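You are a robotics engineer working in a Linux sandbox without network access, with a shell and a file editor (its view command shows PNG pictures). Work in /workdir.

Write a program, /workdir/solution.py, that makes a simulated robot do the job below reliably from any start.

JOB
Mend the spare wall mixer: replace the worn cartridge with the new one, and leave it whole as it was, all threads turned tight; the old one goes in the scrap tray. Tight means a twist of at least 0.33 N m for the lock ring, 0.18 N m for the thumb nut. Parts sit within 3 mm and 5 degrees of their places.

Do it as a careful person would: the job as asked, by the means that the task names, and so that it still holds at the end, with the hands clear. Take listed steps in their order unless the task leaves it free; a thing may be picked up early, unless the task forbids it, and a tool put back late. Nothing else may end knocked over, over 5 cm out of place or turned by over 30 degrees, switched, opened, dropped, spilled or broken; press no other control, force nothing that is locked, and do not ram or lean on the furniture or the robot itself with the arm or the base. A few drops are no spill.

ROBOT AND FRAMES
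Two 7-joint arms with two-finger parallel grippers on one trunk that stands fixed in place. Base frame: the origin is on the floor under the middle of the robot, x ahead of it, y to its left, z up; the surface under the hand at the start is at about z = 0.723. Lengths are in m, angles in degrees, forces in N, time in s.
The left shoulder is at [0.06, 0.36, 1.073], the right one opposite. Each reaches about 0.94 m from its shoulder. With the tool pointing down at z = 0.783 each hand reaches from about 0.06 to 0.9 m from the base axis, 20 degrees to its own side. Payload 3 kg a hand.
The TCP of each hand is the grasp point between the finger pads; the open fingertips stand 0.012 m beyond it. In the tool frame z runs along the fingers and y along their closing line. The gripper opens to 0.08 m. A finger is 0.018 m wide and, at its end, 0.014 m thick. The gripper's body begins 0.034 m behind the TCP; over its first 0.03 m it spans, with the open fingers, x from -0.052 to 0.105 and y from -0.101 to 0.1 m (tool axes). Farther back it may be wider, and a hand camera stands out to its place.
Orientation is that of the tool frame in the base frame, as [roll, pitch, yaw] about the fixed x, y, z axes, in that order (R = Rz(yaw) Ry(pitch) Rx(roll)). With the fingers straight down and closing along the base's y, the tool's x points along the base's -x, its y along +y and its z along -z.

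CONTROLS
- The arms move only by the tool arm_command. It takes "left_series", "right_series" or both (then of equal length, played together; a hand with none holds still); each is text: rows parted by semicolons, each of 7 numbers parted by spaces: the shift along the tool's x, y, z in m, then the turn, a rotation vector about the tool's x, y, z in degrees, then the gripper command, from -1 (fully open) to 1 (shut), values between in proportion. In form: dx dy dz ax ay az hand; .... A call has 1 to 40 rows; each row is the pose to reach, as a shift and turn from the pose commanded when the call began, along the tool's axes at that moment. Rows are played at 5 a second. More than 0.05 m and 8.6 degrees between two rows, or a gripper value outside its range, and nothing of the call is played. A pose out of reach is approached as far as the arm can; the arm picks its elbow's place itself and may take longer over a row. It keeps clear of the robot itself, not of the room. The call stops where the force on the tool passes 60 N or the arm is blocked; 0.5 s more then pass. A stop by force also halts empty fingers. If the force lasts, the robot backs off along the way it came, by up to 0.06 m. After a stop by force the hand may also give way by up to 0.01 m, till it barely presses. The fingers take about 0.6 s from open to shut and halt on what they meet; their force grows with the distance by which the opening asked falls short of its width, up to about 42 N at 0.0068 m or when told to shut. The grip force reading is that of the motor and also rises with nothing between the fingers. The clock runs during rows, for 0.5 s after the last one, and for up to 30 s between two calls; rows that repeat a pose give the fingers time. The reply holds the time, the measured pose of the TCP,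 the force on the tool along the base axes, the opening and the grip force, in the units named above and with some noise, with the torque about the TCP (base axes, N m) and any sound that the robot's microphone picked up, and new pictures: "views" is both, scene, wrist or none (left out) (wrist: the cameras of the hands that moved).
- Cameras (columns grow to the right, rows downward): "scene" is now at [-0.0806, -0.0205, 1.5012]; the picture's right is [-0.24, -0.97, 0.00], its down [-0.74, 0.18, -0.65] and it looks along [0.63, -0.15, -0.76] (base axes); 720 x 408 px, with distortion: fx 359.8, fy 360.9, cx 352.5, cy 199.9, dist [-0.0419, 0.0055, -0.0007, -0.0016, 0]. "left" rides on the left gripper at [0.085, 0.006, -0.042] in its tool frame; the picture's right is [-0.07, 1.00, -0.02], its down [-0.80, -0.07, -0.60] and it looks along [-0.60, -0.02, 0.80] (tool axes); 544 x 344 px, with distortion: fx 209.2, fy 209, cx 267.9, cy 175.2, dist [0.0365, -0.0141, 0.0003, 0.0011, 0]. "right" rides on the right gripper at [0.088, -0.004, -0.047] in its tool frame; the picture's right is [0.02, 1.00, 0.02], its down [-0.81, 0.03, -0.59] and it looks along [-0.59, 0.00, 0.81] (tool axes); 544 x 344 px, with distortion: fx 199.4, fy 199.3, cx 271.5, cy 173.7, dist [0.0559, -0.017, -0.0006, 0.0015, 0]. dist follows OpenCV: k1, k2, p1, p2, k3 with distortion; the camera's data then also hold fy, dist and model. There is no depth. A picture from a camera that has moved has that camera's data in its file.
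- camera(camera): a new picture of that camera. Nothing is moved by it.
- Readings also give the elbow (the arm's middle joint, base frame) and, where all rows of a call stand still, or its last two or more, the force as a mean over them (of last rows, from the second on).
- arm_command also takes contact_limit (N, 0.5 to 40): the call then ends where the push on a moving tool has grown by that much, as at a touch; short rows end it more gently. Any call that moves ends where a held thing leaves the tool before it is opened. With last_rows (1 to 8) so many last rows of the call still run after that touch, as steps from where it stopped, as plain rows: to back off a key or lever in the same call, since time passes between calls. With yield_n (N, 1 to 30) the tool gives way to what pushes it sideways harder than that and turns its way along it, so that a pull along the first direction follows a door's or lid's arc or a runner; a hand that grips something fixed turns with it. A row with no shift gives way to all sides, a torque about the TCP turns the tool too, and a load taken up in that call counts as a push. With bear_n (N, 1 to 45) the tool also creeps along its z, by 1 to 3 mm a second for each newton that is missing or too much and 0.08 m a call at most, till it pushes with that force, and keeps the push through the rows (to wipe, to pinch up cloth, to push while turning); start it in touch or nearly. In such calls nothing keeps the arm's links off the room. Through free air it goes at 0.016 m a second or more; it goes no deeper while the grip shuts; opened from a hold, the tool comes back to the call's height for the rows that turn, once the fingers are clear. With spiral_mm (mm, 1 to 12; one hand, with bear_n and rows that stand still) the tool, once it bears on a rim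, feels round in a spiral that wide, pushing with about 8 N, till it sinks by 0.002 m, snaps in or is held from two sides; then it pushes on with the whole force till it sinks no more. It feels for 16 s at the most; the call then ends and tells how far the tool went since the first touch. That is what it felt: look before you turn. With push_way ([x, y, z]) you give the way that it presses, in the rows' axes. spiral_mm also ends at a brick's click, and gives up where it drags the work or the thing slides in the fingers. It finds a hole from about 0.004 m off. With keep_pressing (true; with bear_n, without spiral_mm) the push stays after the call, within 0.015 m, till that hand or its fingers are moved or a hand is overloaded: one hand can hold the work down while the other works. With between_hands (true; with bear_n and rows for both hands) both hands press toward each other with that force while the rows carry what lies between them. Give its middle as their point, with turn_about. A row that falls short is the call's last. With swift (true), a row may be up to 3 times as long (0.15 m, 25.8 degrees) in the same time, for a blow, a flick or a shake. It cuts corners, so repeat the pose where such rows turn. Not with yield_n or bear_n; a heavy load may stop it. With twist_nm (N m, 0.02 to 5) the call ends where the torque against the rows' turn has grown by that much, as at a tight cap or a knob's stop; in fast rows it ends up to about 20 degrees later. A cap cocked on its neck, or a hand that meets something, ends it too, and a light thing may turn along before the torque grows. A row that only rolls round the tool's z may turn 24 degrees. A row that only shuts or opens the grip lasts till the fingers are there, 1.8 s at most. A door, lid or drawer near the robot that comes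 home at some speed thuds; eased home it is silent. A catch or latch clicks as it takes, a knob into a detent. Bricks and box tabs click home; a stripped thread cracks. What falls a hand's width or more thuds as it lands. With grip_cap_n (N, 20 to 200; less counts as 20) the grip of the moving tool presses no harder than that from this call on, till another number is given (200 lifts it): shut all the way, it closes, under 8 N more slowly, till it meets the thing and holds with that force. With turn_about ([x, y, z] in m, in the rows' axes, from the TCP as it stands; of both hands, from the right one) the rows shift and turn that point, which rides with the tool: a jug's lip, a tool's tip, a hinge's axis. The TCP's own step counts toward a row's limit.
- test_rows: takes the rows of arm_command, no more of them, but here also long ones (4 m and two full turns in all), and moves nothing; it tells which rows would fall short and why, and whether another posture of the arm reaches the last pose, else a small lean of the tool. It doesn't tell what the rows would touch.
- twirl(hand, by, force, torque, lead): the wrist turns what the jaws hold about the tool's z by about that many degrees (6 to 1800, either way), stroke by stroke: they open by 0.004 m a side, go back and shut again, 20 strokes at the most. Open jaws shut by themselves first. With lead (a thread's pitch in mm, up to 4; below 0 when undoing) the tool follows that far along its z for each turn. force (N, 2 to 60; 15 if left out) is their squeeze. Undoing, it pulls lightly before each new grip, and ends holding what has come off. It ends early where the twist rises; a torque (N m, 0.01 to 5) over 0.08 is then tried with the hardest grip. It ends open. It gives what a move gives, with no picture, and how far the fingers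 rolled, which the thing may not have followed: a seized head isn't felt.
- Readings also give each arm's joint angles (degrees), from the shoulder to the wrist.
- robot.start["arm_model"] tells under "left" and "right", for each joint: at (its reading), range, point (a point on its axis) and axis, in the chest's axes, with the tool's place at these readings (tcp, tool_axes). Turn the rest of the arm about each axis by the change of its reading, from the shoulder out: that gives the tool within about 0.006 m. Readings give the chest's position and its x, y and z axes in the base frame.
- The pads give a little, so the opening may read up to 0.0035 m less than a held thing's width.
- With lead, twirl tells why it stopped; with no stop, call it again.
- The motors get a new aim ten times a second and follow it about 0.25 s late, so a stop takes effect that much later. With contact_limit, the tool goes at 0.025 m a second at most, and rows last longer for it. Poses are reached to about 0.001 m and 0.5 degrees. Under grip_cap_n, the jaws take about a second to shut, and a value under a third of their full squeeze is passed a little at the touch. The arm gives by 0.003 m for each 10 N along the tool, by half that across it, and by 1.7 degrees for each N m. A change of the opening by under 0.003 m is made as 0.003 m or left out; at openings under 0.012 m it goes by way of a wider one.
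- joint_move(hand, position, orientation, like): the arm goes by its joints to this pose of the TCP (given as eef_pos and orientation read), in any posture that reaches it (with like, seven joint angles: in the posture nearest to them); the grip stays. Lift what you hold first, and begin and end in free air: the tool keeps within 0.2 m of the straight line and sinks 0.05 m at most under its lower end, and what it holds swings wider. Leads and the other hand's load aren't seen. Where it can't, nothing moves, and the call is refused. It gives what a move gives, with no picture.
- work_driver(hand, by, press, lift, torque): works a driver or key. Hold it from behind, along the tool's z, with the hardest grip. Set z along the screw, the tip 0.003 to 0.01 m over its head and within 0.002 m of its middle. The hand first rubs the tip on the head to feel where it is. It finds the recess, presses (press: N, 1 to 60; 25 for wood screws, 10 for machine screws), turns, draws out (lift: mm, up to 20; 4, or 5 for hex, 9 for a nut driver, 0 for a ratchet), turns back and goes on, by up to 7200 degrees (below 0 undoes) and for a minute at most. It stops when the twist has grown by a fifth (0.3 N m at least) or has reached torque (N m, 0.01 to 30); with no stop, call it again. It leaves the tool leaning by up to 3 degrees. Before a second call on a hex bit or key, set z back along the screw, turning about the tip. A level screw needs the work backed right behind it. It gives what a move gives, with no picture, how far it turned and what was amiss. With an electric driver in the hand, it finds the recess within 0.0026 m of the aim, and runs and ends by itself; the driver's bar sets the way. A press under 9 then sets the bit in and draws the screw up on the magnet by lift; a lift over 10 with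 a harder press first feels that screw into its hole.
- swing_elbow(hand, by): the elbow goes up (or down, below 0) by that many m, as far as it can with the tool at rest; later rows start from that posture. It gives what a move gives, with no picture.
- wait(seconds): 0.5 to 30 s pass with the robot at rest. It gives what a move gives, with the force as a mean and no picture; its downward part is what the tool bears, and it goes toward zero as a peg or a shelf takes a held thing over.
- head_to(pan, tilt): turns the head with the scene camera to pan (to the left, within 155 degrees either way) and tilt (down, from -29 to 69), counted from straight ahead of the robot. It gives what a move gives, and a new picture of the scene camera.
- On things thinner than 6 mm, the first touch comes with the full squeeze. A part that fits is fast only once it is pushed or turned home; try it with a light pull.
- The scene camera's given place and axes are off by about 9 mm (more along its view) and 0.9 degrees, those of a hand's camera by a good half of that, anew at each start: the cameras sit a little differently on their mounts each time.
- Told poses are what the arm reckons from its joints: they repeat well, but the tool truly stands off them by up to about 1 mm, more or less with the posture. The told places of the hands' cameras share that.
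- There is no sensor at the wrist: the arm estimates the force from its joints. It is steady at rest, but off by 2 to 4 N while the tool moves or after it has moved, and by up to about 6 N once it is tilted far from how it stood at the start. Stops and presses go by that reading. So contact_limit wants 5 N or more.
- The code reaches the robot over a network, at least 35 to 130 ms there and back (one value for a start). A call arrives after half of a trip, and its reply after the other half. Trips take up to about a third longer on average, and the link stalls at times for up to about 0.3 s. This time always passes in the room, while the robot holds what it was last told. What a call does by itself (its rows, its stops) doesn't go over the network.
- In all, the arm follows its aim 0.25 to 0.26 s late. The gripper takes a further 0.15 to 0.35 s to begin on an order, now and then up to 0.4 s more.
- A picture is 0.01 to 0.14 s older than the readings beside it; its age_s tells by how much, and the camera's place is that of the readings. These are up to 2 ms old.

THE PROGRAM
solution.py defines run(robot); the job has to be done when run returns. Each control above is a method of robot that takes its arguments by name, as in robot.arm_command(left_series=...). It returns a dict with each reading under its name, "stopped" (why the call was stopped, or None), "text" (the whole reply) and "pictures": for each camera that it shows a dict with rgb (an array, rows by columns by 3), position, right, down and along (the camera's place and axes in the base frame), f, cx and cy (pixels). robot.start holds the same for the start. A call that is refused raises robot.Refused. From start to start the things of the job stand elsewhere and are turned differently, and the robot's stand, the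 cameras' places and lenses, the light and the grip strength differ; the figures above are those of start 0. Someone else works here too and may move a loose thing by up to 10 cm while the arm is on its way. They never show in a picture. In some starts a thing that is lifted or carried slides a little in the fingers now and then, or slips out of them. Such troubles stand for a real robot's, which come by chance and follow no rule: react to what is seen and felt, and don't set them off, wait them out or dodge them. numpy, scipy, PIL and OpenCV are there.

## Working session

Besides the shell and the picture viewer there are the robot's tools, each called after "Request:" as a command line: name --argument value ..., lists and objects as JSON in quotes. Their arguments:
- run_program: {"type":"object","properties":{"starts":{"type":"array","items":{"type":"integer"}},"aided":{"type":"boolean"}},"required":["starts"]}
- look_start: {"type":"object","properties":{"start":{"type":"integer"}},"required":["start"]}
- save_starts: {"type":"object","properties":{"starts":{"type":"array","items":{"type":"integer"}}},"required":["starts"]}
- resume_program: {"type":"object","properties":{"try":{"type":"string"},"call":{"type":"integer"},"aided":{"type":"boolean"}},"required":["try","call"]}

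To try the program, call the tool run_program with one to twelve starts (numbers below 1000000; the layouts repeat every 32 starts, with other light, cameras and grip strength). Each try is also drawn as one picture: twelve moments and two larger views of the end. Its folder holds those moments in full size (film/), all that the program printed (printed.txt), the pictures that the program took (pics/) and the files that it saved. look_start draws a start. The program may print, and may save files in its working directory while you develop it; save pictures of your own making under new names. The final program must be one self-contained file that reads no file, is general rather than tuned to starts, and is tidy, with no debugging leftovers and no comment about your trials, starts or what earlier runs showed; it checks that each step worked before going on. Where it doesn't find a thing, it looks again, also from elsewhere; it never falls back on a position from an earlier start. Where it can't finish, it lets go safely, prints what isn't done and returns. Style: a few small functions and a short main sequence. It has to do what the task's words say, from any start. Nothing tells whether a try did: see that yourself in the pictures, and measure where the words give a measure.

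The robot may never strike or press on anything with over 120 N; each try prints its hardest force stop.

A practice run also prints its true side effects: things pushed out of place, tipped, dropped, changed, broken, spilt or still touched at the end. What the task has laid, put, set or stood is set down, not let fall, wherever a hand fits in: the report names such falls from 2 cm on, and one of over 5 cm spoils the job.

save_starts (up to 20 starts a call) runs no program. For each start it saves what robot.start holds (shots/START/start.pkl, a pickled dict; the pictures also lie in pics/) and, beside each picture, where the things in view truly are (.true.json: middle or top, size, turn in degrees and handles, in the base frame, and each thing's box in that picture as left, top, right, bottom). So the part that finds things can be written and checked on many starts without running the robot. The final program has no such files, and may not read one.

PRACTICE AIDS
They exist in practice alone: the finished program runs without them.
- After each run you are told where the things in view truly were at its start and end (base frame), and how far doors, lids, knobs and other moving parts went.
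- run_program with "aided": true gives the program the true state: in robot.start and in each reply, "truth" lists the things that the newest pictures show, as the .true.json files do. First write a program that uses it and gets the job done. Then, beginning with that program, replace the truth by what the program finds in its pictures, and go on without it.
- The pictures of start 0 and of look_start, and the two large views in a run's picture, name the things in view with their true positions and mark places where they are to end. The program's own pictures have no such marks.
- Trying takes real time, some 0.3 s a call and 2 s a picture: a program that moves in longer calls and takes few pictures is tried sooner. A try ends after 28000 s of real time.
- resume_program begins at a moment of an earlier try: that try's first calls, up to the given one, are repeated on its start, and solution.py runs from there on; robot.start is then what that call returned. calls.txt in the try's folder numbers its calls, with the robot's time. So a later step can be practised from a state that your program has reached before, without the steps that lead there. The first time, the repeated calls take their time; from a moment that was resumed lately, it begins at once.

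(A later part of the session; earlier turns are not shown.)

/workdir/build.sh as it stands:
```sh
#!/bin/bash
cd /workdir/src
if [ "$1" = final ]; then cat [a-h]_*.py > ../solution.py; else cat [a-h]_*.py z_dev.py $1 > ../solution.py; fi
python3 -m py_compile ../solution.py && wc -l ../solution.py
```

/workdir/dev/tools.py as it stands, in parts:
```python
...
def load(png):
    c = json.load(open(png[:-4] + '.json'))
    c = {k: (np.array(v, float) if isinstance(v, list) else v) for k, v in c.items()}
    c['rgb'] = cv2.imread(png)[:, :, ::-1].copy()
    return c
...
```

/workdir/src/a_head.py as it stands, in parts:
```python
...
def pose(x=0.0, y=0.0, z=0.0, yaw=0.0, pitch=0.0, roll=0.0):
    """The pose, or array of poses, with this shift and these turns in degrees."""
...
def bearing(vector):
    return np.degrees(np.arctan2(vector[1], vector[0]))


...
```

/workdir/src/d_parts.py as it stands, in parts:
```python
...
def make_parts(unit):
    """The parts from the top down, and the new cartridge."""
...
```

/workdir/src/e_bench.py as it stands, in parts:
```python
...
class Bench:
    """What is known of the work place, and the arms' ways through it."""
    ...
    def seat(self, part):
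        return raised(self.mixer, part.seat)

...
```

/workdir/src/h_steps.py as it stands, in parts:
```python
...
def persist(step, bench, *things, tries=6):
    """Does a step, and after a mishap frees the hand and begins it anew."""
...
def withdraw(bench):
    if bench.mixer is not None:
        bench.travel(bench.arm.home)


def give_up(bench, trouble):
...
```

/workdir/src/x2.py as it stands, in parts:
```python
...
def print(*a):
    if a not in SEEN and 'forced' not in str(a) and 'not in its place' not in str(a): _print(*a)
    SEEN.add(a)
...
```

```bash
cd /workdir && cat src/g_handle.py
```

```text
# ---------------------------------------------------------------- handling parts

PLAY = 20 * MM  # how much wider than a part the jaws open
PUSH_FIT = 49  # N to push the cartridge home or pull it out


def room_to_handle(bench, part):
    """The headroom without the part and, unless it has fallen over, without those that it is stacked with."""
    return bench.headroom([other for other in bench.parts if other is part or (part.upright and bench.on_mixer(other))])


def workable(bench, arm, hand, width, room):
    """Whether the arm gets to this pose, touching nothing and keeping off the leaflet behind the work."""
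    if not arm.reaches(hand):
        return False
    bulk = placed(hand, arm.bulk(min(width + PLAY, WIDE)))
    return room(bulk).min() > 2 * MM and bench.behind(bulk).max() < max(0, bench.behind(hand[:3, 3]) + 0.072)


def upright_grips(bench, part, fitting):
    """Hand poses around a standing part, each with the part's width and a drawback."""
    for rank, (height, width, turn) in enumerate(part.holds[:1] if fitting else part.holds):
        if bench.on_mixer(part):
            height = max(height, bench.palm_on_stud - part.pose[2, 3])
        for yaw in range(0, 1 if fitting and part.keyed else 360, turn):
            for lean in [0] if fitting else range(-40, 41, 10):
                yield part.pose @ pose(z=height + abs(lean) * 0.1 * MM, yaw=yaw, pitch=lean), width, 60 * rank


def fallen_grips(part):
    """Hand poses across the waist of a part that lies on another face, each with its width and a drawback."""
    waist = placed(part.pose, [0, 0, 0.47 * part.shape.points[:, 2].max()])
    waist[2] = max(waist[2], placed(part.pose, part.shape.points)[:, 2].min() + TIPS + 7 * MM)
    for turn in range(0, 360, 180 if part.keyed or abs(part.pose[2, 2]) < 0.98 else 30):
        level = pose(*waist, part.heading + turn)
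        width = np.ptp(placed(inv(level) @ part.pose, part.shape.hulls[0].points)[:, 1])
        for hand in level @ pose(pitch=np.arange(-30, 51, 5)):
            if placed(inv(hand) @ part.pose, part.shape.points)[:, 2].max() < PALM - MM:
                yield hand, width, 0


def choose_grip(bench, part, goals, fitting=False):
    """The easiest (arm, hand pose, width) to take the part with and hold it at one of the goals, or None."""
    room = room_to_handle(bench, part)
    if part.upright:  # the jaws will set it straight
        axis = bench.mixer[:2, 3] if bench.on_mixer(part) else part.middle[:2]
        foot = max(part.pose[2, 3], bench.mixer[2, 3])
        part.pose = pose(*axis, foot, bearing((part.pose if part.keyed else bench.mixer)[:, 0]))
    grips = [(awkwardness(bench, hand) + drawback + 150 * bench.arms.index(arm), arm, hand, width)
             for hand, width, drawback in (upright_grips(bench, part, fitting) if part.upright else fallen_grips(part))
             for arm in (bench.arms[:1] if fitting else bench.arms)]
    for _, arm, hand, width in sorted(grips, key=lambda grip: grip[0]):
        ends = goals @ inv(part.pose) @ hand
        if workable(bench, arm, hand, width, room) and any(workable(bench, arm, end, width, room) for end in ends):
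            return arm, hand, width
    return None


def awkwardness(bench, hand):
    return 4 * tilt_of(hand) + abs(bearing((inv(bench.mixer) @ hand)[:, 0]))


def easiest_goal(bench, goals):
    """The pose among these that the held part is put in most easily, or None."""
    arm, room = bench.arm, room_to_handle(bench, bench.held)
    goals = [goal for goal in goals if workable(bench, arm, raised(goal @ inv(bench.grip), 5 * MM), arm.opening, room)]
    return min(goals, key=lambda goal: awkwardness(bench, goal @ inv(bench.grip)), default=None)


def turned_round(frame, keyed=False):
    return frame @ pose(yaw=np.arange(0, 360, 360 if keyed else 15))


def room_around(bench, part):
    """A function that tells how far the part is, in some pose, from all else and from the lane."""
    solid = cKDTree(np.vstack([bench.obstacles([part]), placed(bench.mixer, LANE)])[:, :2])
    return lambda frame: solid.query(placed(frame, part.shape.points)[:, :2])[0].min()


def free_places(bench, part, arms, wanted=0.07):
    """Some places on the table before the mixer that these arms reach: near ones with the wanted room first."""
    room, places = room_around(bench, part), []
    for x, y, _ in WORK_AREA:
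        place = bench.mixer @ pose(x, y)
        if all(0.33 < norm(place[:2, 3] - arm.shoulder[:2]) < 0.72 for arm in arms) and room(place) > 0.04:
            places.append((-min(room(place), wanted), np.hypot(x + 0.05, y - 0.08), place))
    return [place for *_, place in sorted(places, key=lambda entry: entry[:2])[:40:10]]


def entry(bench, part):
    """How far above its seat the part meets the mixer."""
    return (COLLAR_TOP if len(part.holds) > 1 else STUD_TOP) * bench.unit - part.seat


def grasp(bench, part, arm, hand, width):
    bench.change_to(arm)
    above = raised(hand, placed(part.pose, part.shape.points)[:, 2].max() + TIPS + 20 * MM - hand[2, 3])
    bench.travel(above)
    arm.settle(above, MM)
    if not bench.on_mixer(part):
        if fit_outline([arm.look()], part.shape, part.pose, [MM, MM, 0, 0, 0, 0])[1] < FAIR_MATCH:
            raise Trouble(f"the {part.name} has moved")
    arm.jaws(width + PLAY)
    arm.press(arm.hand[2, 3] - hand[2, 3], 10, 4 * MM)
    short = max(0, arm.hand[2, 3] - hand[2, 3])
    if short > 5 * MM:
        raise Trouble(f"the fingers do not get round the {part.name}")
    if bench.on_mixer(part) and hand[2, 3] < bench.palm_on_stud + MM:  # a shallow grip: feel how deep it can be
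        arm.push(5)
        short = arm.hand[2, 3] + 0.5 * MM - hand[2, 3]
    arm.settle(raised(hand, short), 0.3 * MM)
    arm.jaws(0)
    if abs(arm.opening - width) > 4 * MM:
        raise Trouble(f"the jaws did not close on the {part.name}")


def unscrew(arm, part):
    """Turns the gripped part until a light pull lifts it."""
    start, width = arm.hand, arm.opening
    for turn in (360, 720, 360, 360, 360, 360):
        if not arm.press(-13 * MM, 10):
            return
        arm.move(start)
        arm.twirl(by=-turn, torque=0.9)
        if arm.opening < 0.75 * width:  # the fingers slid off
            arm.jaws(width + PLAY)
        arm.settle(start, 0.5 * MM)
        arm.jaws(0)
    raise Trouble(f"the {part.name} does not come off its thread")


def pick_up(bench, part, arm, hand, width):
    grasp(bench, part, arm, hand, width)
    hand, seated = arm.hand, bench.on_mixer(part)
    if seated and part.thread:
        unscrew(arm, part)
        part.pose[2, 3] = max(part.pose[2, 3], bench.seat(part)[2, 3] + part.proud)
    bench.held, bench.grip = part, inv(hand) @ part.pose
    if seated and part.proud and not part.thread:
        arm.push(-PUSH_FIT)
    if seated and (rise := entry(bench, part) + 5 * MM - height_over_seat(bench)) > 0:
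        arm.press(-rise, 25, 4 * MM)
        if height_over_seat(bench) < entry(bench, part):
            let_go(bench)
            raise Trouble(f"the {part.name} did not come away")


def height_over_seat(bench):
    return (bench.arm.hand @ bench.grip - bench.seat(bench.held))[2, 3]


def let_go(bench):
    """Opens the jaws where they are and draws the hand up, making sure that nothing comes along."""
    arm, part = bench.arm, bench.held
    if part:
        bench.held, part.pose = None, arm.hand @ bench.grip
        if not arm.holding or tilt_of(part.pose) > 5:
            part.trace, part.pose = part.middle, None
    start, gap = arm.hand, arm.opening + PLAY / 2
    for _ in range(3):
        arm.jaws(gap)
        arm.press(arm.hand[2, 3] - start[2, 3] + 2 * MM, 6)  # strips off a light part that clings to a pad
        arm.jaws(gap + PLAY / 2)
        arm.move(raised(arm.hand, 70 * MM), 15 * MM)
        arm.jaws(0)
        if arm.opening < 3 * MM:
            break
    arm.jaws(WIDE)


def set_down(bench, goal):
    arm, into_tray = bench.arm, bench.over_tray(goal[:3, 3])
    bench.carry(raised(goal, 40 * MM if into_tray else CLEARANCE))
    bottom = (goal @ inv(bench.grip))[2, 3]
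    arm.press(arm.hand[2, 3] - bottom + arm.sag + 5 * MM, 6)
    if arm.hand[2, 3] - bottom > 2 * CLEARANCE or apart(arm.hand @ bench.grip, goal) > CLEARANCE:
        raise Trouble(f"the {bench.held.name} does not get to its place")
    let_go(bench)


def shift(bench, part, goals):
    """Moves the part into one of these poses. Tells whether there was a way to."""
    if plan := choose_grip(bench, part, goals):
        pick_up(bench, part, *plan)
        if (goal := easiest_goal(bench, goals)) is None:
            raise Trouble(f"the {part.name} cannot be put down in this grip")
        set_down(bench, goal)
    return bool(plan)


def as_it_lies(part):
    """The pose in which the part rests evenly over the origin, on the face that it lies on now."""
    points = placed(part.pose, part.shape.points)
    low, high = points.min(0), points.max(0)
    return pose() if part.upright else pose(*-(low + high)[:2] / 2, -low[2]) @ part.pose


def put_aside(bench, part, arms):
    """Moves the part to a free place, if possible with its key or blade toward the robot. Tells whether it could."""
    choices = itertools.product((part.keyed and part.upright, False), free_places(bench, part, arms))
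    return any(shift(bench, part, turned_round(place, keyed) @ as_it_lies(part)) for keyed, place in choices)


def clear_around(bench, part, reach):
    """Puts aside one of the loose parts that lie this close to the part. Tells whether it could."""
    outline = cKDTree(placed(part.pose, part.shape.points))
    gaps = {other: outline.query(placed(other.pose, other.shape.points))[0].min()
            for other in bench.parts if other is not part and bench.on_table(other)}
    for other in sorted(gaps, key=gaps.get):
        if gaps[other] < reach:
            locate(bench, other)
            if put_aside(bench, other, bench.arms[:1]):
                return True
    return False


def sweeps(bench, part):
    """Lines of hand poses along which the shut fingertips push the part toward open table, the best first."""
    solid, points = cKDTree(bench.obstacles([part])[:, :2]), placed(part.pose, part.shape.hulls[0].points)
    ways = pose(*part.middle[:2], points[:, 2].min(), bearing(bench.mixer[:, 0]) + np.arange(0, 360, 30))
    openness = [solid.query(placed(way, [0.06, 0, 0])[:2])[0] - 0.01 * way[0, 0] for way in ways]
    heights = np.arange(8 * MM, np.ptp(points[:, 2]) - 2 * MM, 2 * MM)
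    for way in ways[np.argsort(openness)[:-7:-1]]:
        stations = placed(inv(way), points)[:, 0].min() + np.linspace(-20, 30, 4) * MM
        for lean, height, yaw in itertools.product((0, -15, 15, -30, 30, 45), heights, (180, 0, 90, 270)):
            yield way @ pose(x=stations, z=height, yaw=yaw, pitch=lean) @ pose(z=TIPS)


def rake_out(bench, part):
    """Pushes a part that the jaws cannot get round away from what it lies against. Tells whether it could."""
    room = bench.headroom([part])
    for hands, arm in itertools.product(sweeps(bench, part), bench.arms):
        if not bench.on_mixer(part) and all(workable(bench, arm, hand, -PLAY, room) for hand in hands):
            bench.change_to(arm)
            bench.travel(raised(hands[0], 0.05))
            arm.jaws(0)
            bench.travel(hands[0])
            arm.play(hands, contact_limit=10)
            arm.move(raised(arm.hand, 0.06))
            arm.jaws(WIDE)
            part.trace, part.pose = hands[-1][:3, 3], None
            return True
    return False


def park(bench, part, arms):
    """Puts the part aside where these arms reach it, or else makes room to take it."""
    if not (put_aside(bench, part, arms) or clear_around(bench, part, 0.035)
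            or rake_out(bench, part) or clear_around(bench, part, 0.12)):
        raise Trouble(f"there is no way to take the {part.name} and put it down")


def tip_over(bench, part):
    """Turns a fallen part on to its next face, or else lays it another way round where there is room for that."""
    level, tips = pose(yaw=part.heading), [(80, 0), (75, 0), (75, 8), (70, 8), (65, 8)]  # degrees, mm over the table
    if part.name == "lever":
        level, tips = level @ pose(yaw=90), [(55, 48), (50, 40)]
    places = free_places(bench, part, bench.arms[:1], 0.13)[:2]
    for (angle, height), place in itertools.product([*tips, (0, 0)], places):
        turns = pose(pitch=min(angle, tilt_of(part.pose)) * np.array([1, -1]))
        tipped = min(level @ turns @ inv(level) @ part.pose, key=tilt_of)
        headings = pose(yaw=np.arange(0, 360, 15) if angle else np.arange(60, 121, 15))
        if shift(bench, part, raised(place, height * MM) @ headings @ part.shape.resting(tipped)):
            return
    park(bench, part, bench.arms)


def free_hand(bench):
    """After a mishap: a part that is still held and not on the mixer goes on the table."""
    arm, part = bench.arm, bench.held
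    if part and arm.holding:
        bench.grip = raised(bench.grip, -arm.sag)
        part.pose = arm.hand @ bench.grip
        if not bench.on_mixer(part) or height_over_seat(bench) > entry(bench, part) - 5 * MM:
            goals = [goal for place in free_places(bench, part, [arm]) for goal in turned_round(place)]
            if (goal := easiest_goal(bench, goals @ as_it_lies(part))) is None:
                raise Trouble(f"there is no room to put the {part.name} down")
            return set_down(bench, goal)
    let_go(bench)
```

```bash
cd /workdir && cat src/h_steps.py src/z_dev.py src/x1.py src/x2.py; cat dev/ed.py; cat dev/lg
```

```text
# ---------------------------------------------------------------- the job

RING_DRAG = 1  # degrees by which the lock ring takes the cartridge along within the play of its key


def take_off(bench, part):
    for _ in range(4):
        locate(bench, part)
        if not bench.on_mixer(part):
            return
        park(bench, part, bench.arms[:1])
    raise Trouble(f"the {part.name} is still on the mixer")


def spread_out(bench, parts):
    """Moves parts that have fallen close to something to free places, while the mixer is low."""
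    for part in parts:
        if part.pose is None or room_around(bench, part)(part.pose) < 0.06:
            locate(bench, part)
            if put_aside(bench, part, bench.arms[:1]) or rake_out(bench, part):
                locate(bench, part)


def scrap(bench, part):
    for _ in range(6):
        find_tray(bench)
        locate(bench, part)
        if bench.over_tray(part.middle):
            return
        lays = [lay for lay in turned_round(pose(z=TRAY_FLOOR)) @ as_it_lies(part)
                if abs(placed(lay, part.shape.points)[:, 0]).max() < 39 * MM]
        if not shift(bench, part, bench.tray @ lays):
            park(bench, part, bench.arms)
    raise Trouble(f"the {part.name} is not in the scrap tray")


def fetch(bench, part):
    """Takes the part in a grip for fitting, by way of the table if there is no such grip yet."""
    for _ in range(10):
        locate(bench, part)
        if not part.upright:
            tip_over(bench, part)
        elif plan := choose_grip(bench, part, turned_round(bench.seat(part), part.keyed), fitting=True):
            return pick_up(bench, part, *plan)
        else:
            park(bench, part, bench.arms)
    raise Trouble(f"no grip on the {part.name} serves")


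def line_up(bench, part):
    """Brings the held part over the mixer, and looks where the two are by now. Gives the hand's pose at the seat."""
    arm, over = bench.arm, entry(bench, part) + CLEARANCE
    turn = pose(yaw=RING_DRAG * (part.name != "lever") if part.keyed else bearing(bench.grip[:, 0]))
    bench.carry(raised(bench.seat(part) @ turn, over))
    view, believed = arm.look(), arm.hand @ bench.grip
    fit_mixer(bench, [view], PLACE)
    found, score = fit_outline([view], part.shape, believed, [MM, MM, 3 * MM, 2 * part.keyed, 2, 0])
    if score > GOOD_MATCH:
        slide = numbers(inv(believed) @ found)
        bench.grip = bench.grip @ pose(z=slide[2], yaw=slide[3] * (part.name == "lever"))
    return bench.seat(part) @ turn @ inv(bench.grip)


def insert(bench, part):
    """Lowers the held part on its seat, or on the start of its thread or push fit."""
    arm = bench.arm
    arm.settle(raised(line_up(bench, part), entry(bench, part) + 7 * MM), 0.2 * MM)
    for _ in range(4):
        if not arm.press(height_over_seat(bench) - part.proud - 3 * MM, 7):
            arm.press(part.proud + 8 * MM, 7, MM)
        if height_over_seat(bench) < part.proud + 5 * MM:
            return
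        arm.play([arm.hand] * 3, bear_n=8, spiral_mm=3)
    raise Trouble(f"the {part.name} does not go down")


def tighten(bench, part):
    """Screws the part down in short bouts, so that the fingers stay deep and the palm clear of the stud."""
    arm, (pitch, tight), (height, width, _) = bench.arm, part.thread, part.holds[0]
    arm.jaws(arm.opening + PLAY / 2)
    bench.held, part.pose = None, bench.seat(part)
    arm.press(arm.hand[2, 3] - part.pose[2, 3] - height, 6, MM)
    if part.pose[2, 3] + height < bench.palm_on_stud:
        arm.push(5)
    lowest = pose(*bench.mixer[:2, 3], arm.hand[2, 3] + MM, bearing(arm.hand[:, 0]))

    def bout(turn, torque):
        arm.settle(raised(lowest, pitch * MM * turn / 360), 0.4 * MM)
        stopped = arm.twirl(by=turn, lead=pitch, torque=torque)
        reached = "rose to the torque" in str(stopped)
        if stopped and not reached:  # the fingers slid up or off
            arm.jaws(width + PLAY)
            lowest[2, 3] -= 0.5 * MM
        return reached

    if next((count for count in range(14) if bout(240, 1.25 * tight)), 0) < 2:
        raise Trouble(f"the {part.name} does not run down its thread and turn tight")
    for _ in range(2):  # a thread that was stopped in full swing gives a little more
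        bout(30, 1.6 * tight)


def check_seat(bench, part):
    if not measure(bench, part, bench.seat(part)):
        raise Trouble(f"the {part.name} is not on the mixer")
    offset = inv(bench.seat(part)) @ part.pose
    if norm(offset[:2, 3]) > 3 * MM or not -5 * MM < offset[2, 3] < 3 * MM or tilt_of(offset) > 8:
        raise Trouble(f"the {part.name} does not sit right")


def fit(bench, part):
    fetch(bench, part)
    insert(bench, part)
    if part.thread:
        tighten(bench, part)
    elif part.proud:
        bench.arm.push(PUSH_FIT)
    let_go(bench)
    check_seat(bench, part)


def persist(step, bench, *things, tries=6):
    """Does a step, and after a mishap frees the hand and begins it anew."""
    for attempt in range(1, tries + 1):
        try:
            if attempt > 1:
                free_hand(bench)
            return step(bench, *things)
        except (Trouble, bench.robot.Refused) as trouble:
            if attempt == tries:
                raise Trouble(trouble) from trouble
            print(f"Setback: {trouble}.")


def take_stock(bench):
    find_mixer(bench)
    *fitted, new = bench.parts = make_parts(bench.unit)
    for part in fitted:
        part.pose = bench.seat(part)
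    new.trace = placed(bench.mixer, [0, -0.1, 0])
    persist(find_tray, bench, tries=2)
    persist(search, bench, new, tries=2)


def mend(bench):
    nut, lever, sleeve, ring, worn, new = bench.parts
    for part in nut, lever, sleeve, ring:
        persist(take_off, bench, part)
    persist(scrap, bench, worn)
    persist(spread_out, bench, [ring, sleeve, lever, nut])
    for part in new, ring, sleeve, lever, nut:
        persist(fit, bench, part)
    persist(scrap, bench, worn)
    if not measure(bench, lever, bench.seat(lever)) or abs(bearing((inv(bench.mixer) @ lever.pose)[:, 0])) > 5:
        raise Trouble("the lever stands askew")


def withdraw(bench):
    if bench.mixer is not None:
        bench.travel(bench.arm.home)


def give_up(bench, trouble):
    print(f"The mixer is not mended: {trouble}.")
    with suppress(Trouble):
        persist(free_hand, bench, tries=2)
    with suppress(Trouble, bench.robot.Refused):
        if bench.held:
            bench.arm.press(0.2, 6, 5 * MM)
            let_go(bench)
    for part in bench.parts:
        worn = part.name == "worn cartridge"
        if part.pose is None or not (bench.over_tray(part.middle) if worn else bench.on_mixer(part)):
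            print(f"The {part.name} is not in its place.")


def run(robot):
    bench = Bench(robot)
    try:
        take_stock(bench)
        persist(mend, bench, tries=2)
        print("The mixer is mended, and the worn cartridge is in the scrap tray.")
    except (Trouble, robot.Refused) as trouble:
        give_up(bench, trouble)
    with suppress(Trouble):
        persist(withdraw, bench, tries=2)


# ======== DEV ONLY ========
import pickle, time, traceback, warnings
warnings.simplefilter('ignore')
np.set_printoptions(precision=1, suppress=True, linewidth=220)
LOG, IMS, TRUE, STATE = [], [], {}, {'n': 0, 't': 0, 'bench': None, 'depth': 0}
NAMES = {'lever': 'mixer lever'}
def log(*a):
    LOG.append('%4d %6.1f ' % (STATE['n'], STATE['t']) + ' ' * STATE['depth'] + ' '.join(str(x) for x in a))
def rel(T):
    b = STATE['bench']; v = numbers(inv(b.mixer) @ T); v[:3] *= 1000
    return v
class Spy:
    def __init__(s, robot):
        s.robot, s.start, s.calls = robot, robot.start, []
        s.note(robot.start)
    def note(s, r):
        for t in r.get('truth') or []:
            o, b = TRUE.get(t['name']), STATE['bench']
            held = bool(b and b.held and b.held.name in t['name'])
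            if o and 'centre' in t and not held and not o['held'] and norm(np.subtract(o['centre'], t['centre'])) > 0.014:
                log('** MOVED', t['name'], 'since', o['n'], o['centre'], o['yaw'], '->', t['centre'], t['yaw'], t['tilt'], 'hand', b.arm.hand[:3, 3] * 1000)
            inhand = None
            if held and 'centre' in t and b.arm.name + '_eef_pos' in r:
                H = pose(*r[b.arm.name + '_eef_pos'], *r[b.arm.name + '_orientation'][::-1]) @ TOOL
                inhand = np.r_[placed(inv(H), t['centre']) * 1000, wrapped(t['yaw'] - bearing(H[:, 0])), t['tilt']]
                if o and o.get('inhand') is not None and b.arm.gap == 0:
                    d = inhand - o['inhand']; d[3] = wrapped(d[3])
                    if norm(d[:3]) > 1.8 or abs(d[3:]).max() > 2.5: log('** SLID', t['name'], d, 'open %.1f' % (1000 * r[b.arm.name + '_opening']))
            TRUE[t['name']] = dict(t, n=STATE['n'], held=held, inhand=inhand)
    def __getattr__(s, name):
        def f(**kw):
            if STATE['n'] > STATE.get('cap', 1500) and name != 'head_to': raise RuntimeError('too many calls')
            r = getattr(s.robot, name)(**kw)
            STATE['n'] += 1; STATE['t'] = r.get('time', STATE['t']); s.note(r)
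            b = STATE['bench']
            s.calls.append((STATE['n'], name, kw, {k: v for k, v in r.items() if k != 'pictures'}, b and dict(mixer=b.mixer, unit=b.unit, mount=b.arm.mount, hand=b.arm.hand, opening=b.arm.opening, held=b.held and b.held.name, grip=b.grip, tray=b.tray, poses={p.name: p.pose for p in b.parts})))
            for p in (r.get('pictures') or {}).values(): p['n'] = STATE['n']
            opts = {k: v for k, v in kw.items() if 'series' not in k and k != 'camera'}
            if name not in ('camera', 'head_to', 'test_rows') and (r.get('stopped') or opts):
                h = kw.get('hand') or ('left' if 'left_series' in kw else 'right')
                z = (r[h + '_eef_pos'][2] - b.mixer[2, 3]) * 1000 if b.mixer is not None else 0
                log('.', name, opts, 'z %.1f open %.1f' % (z, 1000 * r[h + '_opening']), 'F', r[h + '_wrist_force'], r.get('fingers rolled', ''), (r.get('stopped') or '').replace('the force on the tool changed by as much as was asked; the commanded pose now lies on the row\'s line, as far along as the tool got', 'TOUCH')[:260])
            if 'heard' in r['text']: log('** ', [l for l in r['text'].split('\n') if 'heard' in l])
            return r
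        return f
def draw(v, sh, T, size=260, text=''):
    eye = placed(inv(T), v.eye); m = sh.outline(eye) & ~sh.hides(sh.points, eye)
    uv = v.pixels(placed(T, sh.points[m])); d = v.pixels(placed(T, sh.points[m] + sh.spans[m] * .15)) - uv
    h, w = v.rgb.shape[:2]; q = np.clip(uv, 0, [w, h]); c = (q.max(0) + q.min(0)) / 2
    z = min(6, size / ((q.max(0) - q.min(0)).max() + 24))
    A = np.array([[-z, 0, size / 2 + z * c[0]], [0, -z, size / 2 + z * c[1]]])
    rgb = v.rgb.copy(); rgb[~v.free] *= [1, .8, .8]
    im = cv2.warpAffine(rgb, A, (size, size), flags=cv2.INTER_CUBIC).clip(0, 255); im = (255 * (im / 255) ** .65).astype(np.uint8)
    for a, b in zip((uv - d) @ A[:, :2].T + A[:, 2], (uv + d) @ A[:, :2].T + A[:, 2]):
        if abs(a).max() < 5000: cv2.line(im, tuple((a * 16).astype(int).tolist()), tuple((b * 16).astype(int).tolist()), (0, 255, 0), 1, cv2.LINE_AA, 4)
    cv2.putText(im, text, (3, 13), 0, .45, (255, 255, 0), 1)
    return im
def true_of(part):
    t = TRUE.get(NAMES.get(part.name, part.name)); b = STATE['bench']
    if not t: return ''
    c = placed(inv(b.mixer), [*t['centre'][:2], t['foot_top_z'][0]]) * 1000
    return 'TRUE@%d %s yaw %.0f tilt %s' % (t['n'], c, wrapped(t['yaw'] + 90 - bearing(b.mixer[:, 0])), t['tilt'])
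def wrap(name, after=None, before=None):
    f = globals()[name]
    def g(*a, **k):
        if before: log(name, before(*a, **k)); STATE['depth'] += 1
        t = time.process_time()
        try: r = f(*a, **k)
        except Trouble as e:
            log('!!', name, e); raise
        finally:
            if before: STATE['depth'] -= 1
        if after: log(name, '->', after(r, *a, **k), '(%.0fs)' % (time.process_time() - t) if time.process_time() - t > 3 else '')
        return r
    globals()[name] = g
def _fit(r, views, shape, guess, spread, *a, **k):
    part = [p for p in STATE['bench'].parts if p.shape is shape][0]
    try: IMS.append(draw(views[-1], shape, r[0], text='%d %s %.2f' % (views[-1].picture.get('n', 0), part.name, r[1])))
    except Exception: pass
    return '%s x%d %.2f at %s tilt %.0f %s' % (part.name, len(views), r[1], rel(r[0]), tilt_of(r[0]), true_of(part))
wrap('fit_outline', _fit)
wrap('fit_mixer', lambda r, b, v, u: '%s %s s %.3f mount %s' % (r, np.round(numbers(b.mixer)[:4] * [1000, 1000, 1000, 1], 2).tolist(), b.unit * 1000, None if b.arm.mount is None else b.arm.mount * 1000))
wrap('spot_tray', lambda r, b, v: '%s true %s' % (None if r is None else numbers(r)[:4] * [1000, 1000, 1000, 1], [TRUE.get('scrap tray', {}).get(k) for k in ('centre', 'yaw')]))
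wrap('choose_grip', lambda r, *a, **k: r and '%s %s w %.1f' % (r[0].name, rel(r[1]), r[2] * 1000))
wrap("measure", lambda r, b, p, *a: r and 'MEASURED %s %s tilt %.0f %s' % (p.name, rel(p.pose), tilt_of(p.pose), true_of(p)))
wrap('grasp', lambda r, b, *a: 'opening %.1f' % (b.arm.opening * 1000))
for _n in ('take_off', 'scrap', 'fit', 'park', 'insert', 'locate', 'tip_over', 'search', 'clear_around', 'rake_out'): wrap(_n, before=lambda b, p, *a, **k: p.name)
wrap('set_down', before=lambda b, g: rel(g))
_push = Arm.push
def _lpush(self, force):
    n = len(self.robot.calls); _push(self, force)
    log('push', ' | '.join('%.1f %.0f,%.0f,%.0f' % (1000 * (c[3][self.name + '_eef_pos'][2] - STATE['bench'].mixer[2, 3]), *c[3][self.name + '_wrist_force']) for c in self.robot.calls[n:]))
Arm.push = _lpush
_init = Bench.__init__
def _binit(self, robot):
    _init(self, robot); STATE['bench'] = self
Bench.__init__ = _binit
_run = run
def run(robot):
    spy = Spy(robot); spy.Refused = robot.Refused; t = time.process_time()
    try: _run(spy)
    except Exception: log(traceback.format_exc()); print(traceback.format_exc()[-100:])
    try:
        spy.head_to(pan=5, tilt=52)
        for p in STATE['bench'].parts: log('END', p.name, 'seat %.1f' % (p.seat * 1000), true_of(p))
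    except Exception: log(traceback.format_exc())
    print('calls', STATE['n'], 'time', STATE['t'], 'cpu %.0f' % (time.process_time() - t))
    open('log.txt', 'w').write('\n'.join(LOG) + '\n')
    pickle.dump(spy.calls, open('calls.pkl', 'wb'))
    for k in range(0, len(IMS), 35):
        ims = IMS[k:k + 35]; ims += [np.zeros_like(ims[0])] * (-len(ims) % 7)
        cv2.imwrite('fits%d.jpg' % (k // 35), np.vstack([np.hstack(ims[j:j + 7]) for j in range(0, len(ims), 7)])[..., ::-1])

def run(robot):
    arm = Arm(robot, "left"); arm.gap = 0
    def show(t, r=None): print(t, r, (arm.hand[:3, 3] * 1000).round(1), arm.force, arm.opening)
    show('start')
    show('press6', arm.press(-6 * MM, 10))
    show('press', arm.press(-7 * MM, 25, 4 * MM))

_follow = Arm.follow
RNG = np.random.default_rng()
def _dfollow(self, way, step):
    b = STATE['bench']
    way = paced(way)
    if b.held and self.holding and apart(pose(*way[0]), pose(*way[-1])) > 0.03 and STATE.get('drop') != (b.held.name, STATE.get('step')) and RNG.random() < P_DROP:
        STATE['drop'] = b.held.name, STATE.get('step')
        d = norm(np.diff(way[:, :3], axis=0, prepend=way[:1, :3]), axis=1).cumsum()
        k = max(3, int(np.searchsorted(d, RNG.random() * d[-1])))
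        _follow(self, way[:k], step)
        _follow(self, self.way_to(self.hand @ pose(pitch=RNG.normal() * 5, roll=RNG.normal() * 2)), step)
        log('** DROP', b.held.name, rel(self.hand @ b.grip))
        self.jaws(self.opening + 0.008); self.robot.wait(seconds=1)
        raise Trouble('(forced)')
    _follow(self, way, step)
Arm.follow = _dfollow
_fit0 = fit
def fit(b, p):
    STATE['step'] = 1
    return _fit0(b, p)
_print = print
SEEN = set()
def print(*a):
    if a not in SEEN and 'forced' not in str(a) and 'not in its place' not in str(a): _print(*a)
    SEEN.add(a)
P_DROP = 0.3
STATE['cap'] = 1300
def sub(f,a,b,end=None):
    f='/workdir/src/'+f; s=open(f).read()
    if end is None:
        assert a in s,(f,a); s=s.replace(a,b)
    else:
        i=s.index(a); j=s.index(end,i+1) if end else len(s); s=s[:i]+b+s[j:]
    open(f,'w').write(s)
#!/bin/bash
# lg RUN from to
awk -v a=${2:-0} -v b=${3:-99999} '($1+0>=a && $1+0<=b)' /workdir/runs/$1/log.txt | grep -v "measure -> True\| locate " | sed -e 's/  */ /g; s/\[ /[/g; s/fit_outline -> /FIT /; s/arm_command //; s/stopped in row [0-9]* ([a-z]* hand): //; s/.hand.: .[a-z]*., //; s/.contact_limit.: //; s/the commanded pose is now the measured one//' | cut -c1-${W:-200}
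```

```bash
cd /workdir && python3 - <<'E'
import pickle, numpy as np
d=pickle.load(open('dev/s328.pkl','rb'))
print(type(d)); print(d if not isinstance(d,dict) else {k:v for k,v in d.items()})
E
ls runs | tail -15; ls runs/063_start328; sed -n 160,185p runs/063_start328/calls.txt | cut -c1-200; cat runs/063_start328/printed.txt
```

```text
<class 'tuple'>
(array([[ 0.96742907,  0.25314223,  0.        ,  0.72977743],
       [-0.25314223,  0.96742907, -0.        , -0.13634653],
       [-0.        ,  0.        ,  1.        ,  0.72943647],
       [ 0.        ,  0.        ,  0.        ,  1.        ]]), np.float64(0.0011300482272762577), array([ 0.00550718,  0.00076709, -0.00115038,  0.00546719, -0.00247204,
        0.00532786]))
062_start221
062_start224
062_start225
063_start324
063_start325
063_start326
063_start327
063_start328
063_start329
063_start330
063_start331
063_start332
063_start333
063_start334
063_start335
calls.txt
film
film.png
pics
printed.txt
solution.py
160 381.3 s arm_command
161 382.1 s arm_command
162 382.9 s arm_command
163 383.7 s arm_command
164 385.6 s arm_command
165 390.3 s arm_command
166 391.7 s arm_command
167 393.1 s arm_command
168 394.1 s arm_command
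169 395.1 s arm_command
170 396.8 s arm_command
171 398.2 s arm_command
172 399.6 s arm_command
173 402.6 s arm_command
174 402.7 s camera
175 407.8 s arm_command
176 408.8 s arm_command
177 408.9 s camera
178 412.3 s arm_command
179 412.4 s camera
180 414.2 s arm_command
181 417.2 s arm_command
182 417.3 s camera
183 422.4 s arm_command
184 423.6 s arm_command
185 423.7 s camera
Setback: the part slipped out of the fingers.
Setback: the hand met something on its way down.
Setback: the hand met something on its way down.
Setback: the hand met something on its way down.
Setback: the hand met something on its way down.
Setback: the hand met something on its way down.
Setback: the cover sleeve is nowhere to be seen.
Setback: the hand met something on its way down.
Setback: the hand met something on its way down.
Setback: the hand met something on its way down.
Setback: the hand met something on its way down.
The mixer is not mended: the hand met something on its way down.
The thumb nut is not in its place.
The lever is not in its place.
The cover sleeve is not in its place.
The worn cartridge is not in its place.
The new cartridge is not in its place.
```

```bash
cd /workdir && cat > src/x1.py <<'E'

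def _run(robot):
    bench = Bench(robot)
    bench.mixer = pose(0.72977743, -0.13634653, 0.72943647, np.degrees(np.arctan2(-0.25314223, 0.96742907)))
    bench.unit = 0.00113004822
    bench.arms = bench.arms[::-1]
    bench.arm = bench.arms[0]
    bench.arm.mount = np.array([0.00550718, 0.00076709, -0.00115038, 0.00546719, -0.00247204, 0.00532786])
    nut, lever, sleeve, ring, worn, new = bench.parts = make_parts(bench.unit)
    for p in ring, worn: p.pose = bench.seat(p)
    z, yaw = bench.mixer[2, 3], bearing(bench.mixer[:, 0])
    nut.pose = pose(0.557, -0.008, z, yaw)
    lever.pose = pose(0.564, 0.092, z, yaw) @ pose(x=0.039)
    new.pose = pose(0.696, -0.317, z, yaw)
    bench.tray = pose(0.724, -0.425, z, yaw)
    sleeve.trace = bench.seat(sleeve)[:3, 3] + [0, 0, 0.08]
    try:
        for part in sleeve, ring:
            persist(take_off, bench, part)
        persist(mend, bench, tries=2)
        print("The mixer is mended, and the worn cartridge is in the scrap tray.")
    except (Trouble, robot.Refused) as trouble:
        give_up(bench, trouble)
    withdraw(bench)
E
./build.sh x1.py
```

```text
1509 ../solution.py
```

Request:
resume_program --try "063_start328" --call 172 --aided true

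```text
start 328: the program ran to its end; ended at 3140 s after 1502 calls; force stops 0; side effects: none; picture: runs/064_start328/film.png
truly, at the start (base frame, m): new cartridge middle [0.696, -0.317, 0.77], turned -172.0 degrees; cover sleeve middle [0.73, -0.136, 0.826], turned -105.0 degrees; mixer lever middle [0.693, -0.127, 0.857], turned -105.0 degrees; thumb nut middle [0.73, -0.136, 0.878], turned -105.0 degrees; scrap top [0.724, -0.425, 0.733], turned -100.0 degrees; scrap tray middle [0.724, -0.425, 0.742], turned -100.0 degrees
truly, at the end (base frame, m): new cartridge middle [0.696, -0.317, 0.77], turned -172.0 degrees; cover sleeve middle [0.531, -0.13, 0.747], turned -114.0 degrees; mixer lever middle [0.564, 0.092, 0.74], turned -104.0 degrees; lock ring middle [0.492, -0.261, 0.743], turned 16.0 degrees; thumb nut middle [0.557, -0.008, 0.739], turned -104.0 degrees; worn cartridge middle [0.634, -0.086, 0.742], turned 75.0 degrees; scrap top [0.724, -0.425, 0.733], turned -100.0 degrees; scrap tray middle [0.724, -0.425, 0.742], turned -100.0 degrees
Setback: the part slipped out of the fingers.
Setback: the worn cartridge is not in the scrap tray.
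Setback: the worn cartridge is not in the scrap tray.
Setback: the worn cartridge is not in the scrap tray.
Setback: the worn cartridge is not in the scrap tray.
Setback: the worn cartridge is not in the scrap tray.
Setback: the worn cartridge is not in the scrap tray.
Setback: the worn cartridge is not in the scrap tray.
Setback: the worn cartridge is not in the scrap tray.
Setback: the worn cartridge is not in the scrap tray.
                                  ^^^^^^^^^^^^^^^^^^^^^^^^^^^^^^^^^^^^
RuntimeError: too many calls

calls 1502 time 3140.4 cpu 235
```

```bash
cd /workdir && W=190 dev/lg 064_start328 0 330 | grep -v "^ *[0-9]* [0-9.]* *FIT" | head -150
```

```text
 0 0.0 take_off cover sleeve
 1 402.0 ** MOVED cover sleeve since 0 [0.709, -0.127, 0.867] -117.0 -> [0.722, -0.126, 0.857] -146.0 33 hand [696.6 -135.6 1002.9]
 7 411.7 measure -> MEASURED cover sleeve [-2.6 1.4 112.2 -52.4 -32.4 7.4] tilt 33 TRUE@7 [-10.1 8. 96.6] yaw -41 tilt 33 
 7 411.7 park cover sleeve
 7 411.7 choose_grip -> right [-9.9 7.3 126.4 -38.8 0. 0. ] w 56.3 
 13 425.5 . {10} z 126.0 open 75.9 F [-0.9, 0.5, 0.1] 
 17 429.6 grasp -> opening 56.7 
 18 432.7 . {25} z 171.4 open 56.7 F [-1.9, -0.9, 0.1] 
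 18 432.7 set_down [-191.1 -39. 15.4 -7.1 -32.4 7.4]
 21 443.1 . {6} z 29.2 open 56.7 F [-1.2, 0.9, 0.5] TOUCH
 23 445.6 . {6} z 27.1 open 66.8 F [-1.5, 0.9, 0.6] 
 34 462.7 measure -> MEASURED cover sleeve [-193.8 -43.8 -0.7 14.7 0. 0. ] tilt 0 TRUE@34 [-193.9 -44.2 -0.4] yaw -9 tilt 0 (5s)
 34 462.7 take_off lock ring
 42 482.1 measure -> MEASURED lock ring [-0.4 0.3 80.9 0. 1. 0.1] tilt 1 TRUE@42 [0.1 0.4 81.6] yaw 124 tilt 0 
 42 482.1 park lock ring
 42 482.1 choose_grip -> right [0. -0. 118.3 0. 0. 0. ] w 46.7 
 46 488.5 . {10} z 118.6 open 66.8 F [-2.3, 0.4, 1.2] 
 49 491.1 push 116.8 -2,0,2 | 116.7 -3,-0,6 | 116.7 -2,0,2
 53 495.2 grasp -> opening 46.3 
 54 496.7 . {10} z 116.8 open 46.3 F [-2.7, 0.4, 1.0] TOUCH
 56 518.7 . twirl {'force': 40, 'by': -360, 'torque': 0.9} z 118.6 open 70.2 F [-1.8, 0.7, 0.2] -360.0 
 60 528.5 . {10} z 116.8 open 46.3 F [-2.4, 0.3, 0.5] TOUCH
 62 574.6 . twirl {'force': 40, 'by': -720, 'torque': 0.9} z 121.5 open 70.2 F [-1.6, 0.1, -1.4] -720.0 
 68 586.0 . {10} z 116.6 open 46.3 F [-1.0, 0.9, -0.5] TOUCH
 70 608.1 . twirl {'force': 40, 'by': -360, 'torque': 0.9} z 117.2 open 70.5 F [-1.3, 0.8, -0.7] -360.0 
 74 618.3 ** MOVED lock ring since 73 [0.73, -0.137, 0.832] 16.0 -> [0.73, -0.137, 0.846] 16.0 0 hand [729.7 -136.5 846. ]
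 74 618.3 . {10} z 130.0 open 46.3 F [-0.6, 0.8, -0.9] 
 75 621.9 . {25} z 185.7 open 46.3 F [-1.8, -0.3, -1.4] 
 75 621.9 set_down [-200. -180. 0. 0. 0. 0.]
 78 633.7 . {6} z 27.7 open 46.3 F [-1.3, 0.8, 0.8] TOUCH
 80 635.7 . {6} z 25.5 open 56.4 F [-1.8, 0.7, 0.8] 
 91 653.5 measure -> MEASURED lock ring [-198.9 -180.8 -1.1 14.7 0. 0. ] tilt 0 TRUE@91 [-198.5 -180.8 -0.4] yaw 121 tilt 0 
 91 653.5 take_off thumb nut
 94 660.7 . {12} z 58.5 open 79.8 F [-1.4, 0.9, 0.4] 
 101 671.1 measure -> MEASURED thumb nut [-199.6 81. -0.8 14.7 0. 0. ] tilt 0 TRUE@101 [-199.6 80.4 -0.4] yaw 1 tilt 0 
 101 671.1 take_off lever
 104 679.7 . {12} z 62.6 open 79.8 F [-1.2, -0.2, 0.1] 
 111 690.7 measure -> MEASURED lever [-179.7 179.1 -0.2 0. 0. 0. ] tilt 0 TRUE@111 [-218.2 178.9 -0.4] yaw 1 tilt 0 (5s)
 111 690.7 take_off cover sleeve
 114 702.8 . {12} z 76.1 open 79.8 F [-1.7, 1.1, 1.0] 
 121 713.1 measure -> MEASURED cover sleeve [-194. -43.7 -0.6 14.7 0. 0. ] tilt 0 TRUE@121 [-193.9 -44.2 -0.4] yaw -9 tilt 0 
 121 713.1 take_off lock ring
 124 721.0 . {12} z 69.3 open 79.8 F [-1.8, 0.8, -0.9] 
 131 731.5 measure -> MEASURED lock ring [-199. -180.8 -1. 14.7 0. 0. ] tilt 0 TRUE@131 [-198.5 -180.8 -0.4] yaw 121 tilt 0 
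 131 731.5 scrap worn cartridge
 134 735.8 spot_tray -> [721.7 -424.1 729.4 -10.7] true [[0.724, -0.425, 0.742], -100.0] 
 141 748.0 measure -> MEASURED worn cartridge [-0.1 0.6 69.3 0.2 -0.4 0.1] tilt 0 TRUE@141 [-1.8 -0.1 68.6] yaw -0 tilt 0 
 141 748.0 choose_grip -> right [0. -0. 131. 0.2 0. 0. ] w 9.0 
 145 757.8 . {10} z 131.3 open 29.4 F [-1.9, 0.3, 0.1] 
 147 759.9 grasp -> opening 8.8 
 157 768.3 push 131.4 -1,0,-5 | 134.2 -2,1,-6 | 136.9 -2,1,-6 | 140.7 -2,1,-4 | 142.4 -2,1,-5 | 146.6 -2,0,-2 | 148.1 -2,0,-2 | 151.0 -2,-0,-3 | 153.1 -2,1,-2 | 153.1 -2,1,-2
 158 769.4 . {25} z 159.8 open 8.8 F [-1.6, 0.7, -1.8] 
 158 769.4 set_down [65. -280.4 4. 4. 0. 0. ]
 159 773.8 ** SLID worn cartridge [21.3 64.8 -70.3 63. 89. ] open 0.0
 159 773.8 . {} z 105.9 open 0.0 F [-1.0, 1.6, -0.2] the held thing left the tool; 
 159 773.8 !! set_down the part slipped out of the fingers
 159 773.8 !! scrap the part slipped out of the fingers
 161 775.8 . {6} z 103.5 open 9.9 F [-0.8, 0.7, 0.3] 
 165 781.1 scrap worn cartridge
 167 783.3 spot_tray -> [722. -423.7 729.4 -10.6] true [[0.724, -0.425, 0.742], -100.0] 
 174 795.1 measure -> False 
 174 795.1 search worn cartridge
 178 802.5 . {12} z 105.3 open 80.1 F [-0.5, 0.3, -0.2] 
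 184 811.5 . {12} z 105.5 open 80.1 F [-1.3, 0.6, -0.3] 
 188 815.6 measure -> MEASURED worn cartridge [-109. -41.4 13.2 67.3 90. 0. ] tilt 90 TRUE@188 [-94.9 -3.8 -7.4] yaw -112 tilt 90 (4s)
 188 815.6 choose_grip -> None 
 188 815.6 park worn cartridge
 188 815.6 clear_around worn cartridge
 188 815.6 rake_out worn cartridge
 192 825.1 . {12} z 34.0 open 0.0 F [-1.8, -0.6, -1.1] 
 194 828.7 ** MOVED worn cartridge since 193 [0.637, -0.116, 0.742] 143.0 -> [0.632, -0.086, 0.742] 126.0 90 hand [636. -174.4 762.5]
 194 828.7 . {10} z 33.8 open 0.0 F [-0.9, -0.2, -0.3] 
 199 834.6 spot_tray -> [721.8 -424.2 729.4 -10.9] true [[0.724, -0.425, 0.742], -100.0] 
 206 846.6 measure -> False 
 206 846.6 search worn cartridge
 214 862.1 . {12} z 106.4 open 79.8 F [-0.6, 0.7, -0.5] 
 219 866.9 measure -> MEASURED worn cartridge [-132.7 -8.8 13.3 50.5 90. 0. ] tilt 90 TRUE@219 [-107.3 24. -8.4] yaw -129 tilt 90 (4s)
 219 866.9 choose_grip -> None 
 219 866.9 park worn cartridge
 219 866.9 clear_around worn cartridge
 219 866.9 rake_out worn cartridge
 223 877.5 . {12} z 19.9 open 0.0 F [-1.3, 0.7, -1.0] 
 225 881.2 ** MOVED worn cartridge since 224 [0.632, -0.086, 0.742] 126.0 -> [0.649, -0.052, 0.742] 112.0 90 hand [603.6 -141.9 749.2]
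 225 881.2 . {10} z 18.9 open 0.0 F [-1.3, 0.0, -1.3] 
 230 887.6 spot_tray -> [721.5 -423.9 729.4 -11. ] true [[0.724, -0.425, 0.742], -100.0] 
 237 900.1 measure -> False 
 237 900.1 search worn cartridge
 241 907.7 . {12} z 105.5 open 80.1 F [-1.7, 0.6, -0.7] 
 247 916.5 . {12} z 105.5 open 80.1 F [-1.2, -1.0, 0.4] 
 251 920.6 measure -> MEASURED worn cartridge [-130.7 35.4 13.7 36.9 90. 0. ] tilt 90 TRUE@251 [-98.5 61.4 -8.4] yaw -143 tilt 90 (4s)
 251 920.6 choose_grip -> None 
 251 920.6 park worn cartridge
 251 920.6 clear_around worn cartridge
 251 920.6 rake_out worn cartridge
 253 927.5 . {12} z 70.1 open 80.1 F [-1.0, 0.7, -0.8] 
 257 932.5 . {12} z 19.8 open 0.0 F [-2.3, 0.9, -0.1] 
 259 936.2 ** MOVED worn cartridge since 258 [0.65, -0.052, 0.742] 112.0 -> [0.636, -0.095, 0.742] 102.0 90 hand [639.7 -20.7 749.2]
 259 936.2 . {10} z 20.6 open 0.0 F [-2.0, 0.2, -0.9] 
 264 942.6 spot_tray -> [722. -424.3 729.4 -10.6] true [[0.724, -0.425, 0.742], -100.0] 
 271 955.3 measure -> False 
 271 955.3 search worn cartridge
 275 963.5 . {12} z 105.4 open 80.1 F [-1.0, -0.5, -1.0] 
 281 972.1 . {12} z 105.4 open 80.1 F [-0.9, -0.1, -0.9] 
 285 976.3 measure -> MEASURED worn cartridge [-138.4 -1. 13.9 26.6 90. 0. ] tilt 90 TRUE@285 [-102.7 17.9 -8.4] yaw -153 tilt 90 (4s)
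 285 976.3 choose_grip -> None 
 285 976.3 park worn cartridge
 285 976.3 clear_around worn cartridge
 285 976.3 rake_out worn cartridge
 289 987.0 . {12} z 19.5 open 0.0 F [-1.1, 0.2, 0.0] 
 291 990.6 ** MOVED worn cartridge since 290 [0.635, -0.093, 0.742] 102.0 -> [0.644, -0.067, 0.742] 75.0 90 hand [603.2 -137.7 749.4]
 291 990.6 . {10} z 20.4 open 0.0 F [-1.1, -0.4, -0.7] 
 296 996.8 spot_tray -> [721.9 -423.9 729.4 -10.6] true [[0.724, -0.425, 0.742], -100.0] 
 303 1009.5 measure -> MEASURED worn cartridge [-141.4 40. 13.6 0.2 90. 0. ] tilt 90 TRUE@303 [-100.5 41.3 -7.4] yaw 180 tilt 90 (3s)
 303 1009.5 choose_grip -> None 
 303 1009.5 park worn cartridge
 303 1009.5 clear_around worn cartridge
 303 1009.5 rake_out worn cartridge
 307 1019.1 . {12} z 19.9 open 0.0 F [-1.1, -0.4, -1.0] 
 309 1022.8 ** MOVED worn cartridge since 308 [0.643, -0.071, 0.742] 75.0 -> [0.653, -0.029, 0.742] 75.0 90 hand [612.5 -99.4 749.5]
 309 1022.8 . {10} z 19.8 open 0.0 F [0.5, -1.2, 0.1] 
 314 1029.4 spot_tray -> [722.1 -424.3 729.4 -10.5] true [[0.724, -0.425, 0.742], -100.0] 
 321 1042.7 measure -> MEASURED worn cartridge [-142.2 70.6 13.3 -0.5 90. 0. ] tilt 90 TRUE@321 [-101.3 72. -3.4] yaw -0 tilt 90 (4s)
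 321 1042.7 choose_grip -> None 
 321 1042.7 park worn cartridge
 321 1042.7 clear_around worn cartridge
 321 1042.7 rake_out worn cartridge
 323 1049.2 . {12} z 69.0 open 80.1 F [-2.2, 0.1, -1.1] 
 327 1054.3 . {12} z 19.5 open 0.0 F [-1.1, 0.3, -0.1] 
 329 1057.9 ** MOVED worn cartridge since 328 [0.65, -0.041, 0.743] -105.0 -> [0.639, -0.085, 0.744] -103.0 90 hand [637.1 -4.3 749.1]
 329 1057.9 . {10} z 20.0 open 0.0 F [-1.0, 0.2, -2.6] 
 330 1058.9 ** MOVED worn cartridge since 329 [0.639, -0.085, 0.744] -103.0 -> [0.643, -0.068, 0.742] 77.0 90 hand [623.7 -52.7 749.4]
 File "solution.py", line 1474, in run
 try: _run(spy)
 ~~~~^^^^^
 File "solution.py", line 1505, in _run
 persist(mend, bench, tries=2)
 ~~~~~~~^^^^^^^^^^^^^^^^^^^^^^
 File "solution.py", line 1313, in persist
 return step(bench, *things)
 File "solution.py", line 1334, in mend
 persist(scrap, bench, worn)
 ~~~~~~~^^^^^^^^^^^^^^^^^^^^
 File "solution.py", line 1313, in persist
 return step(bench, *things)
 File "solution.py", line 1441, in g
 try: r = f(*a, **k)
 ~^^^^^^^^^
 File "solution.py", line 1212, in scrap
 find_tray(bench)
 ~~~~~~~~~^^^^^^^
```

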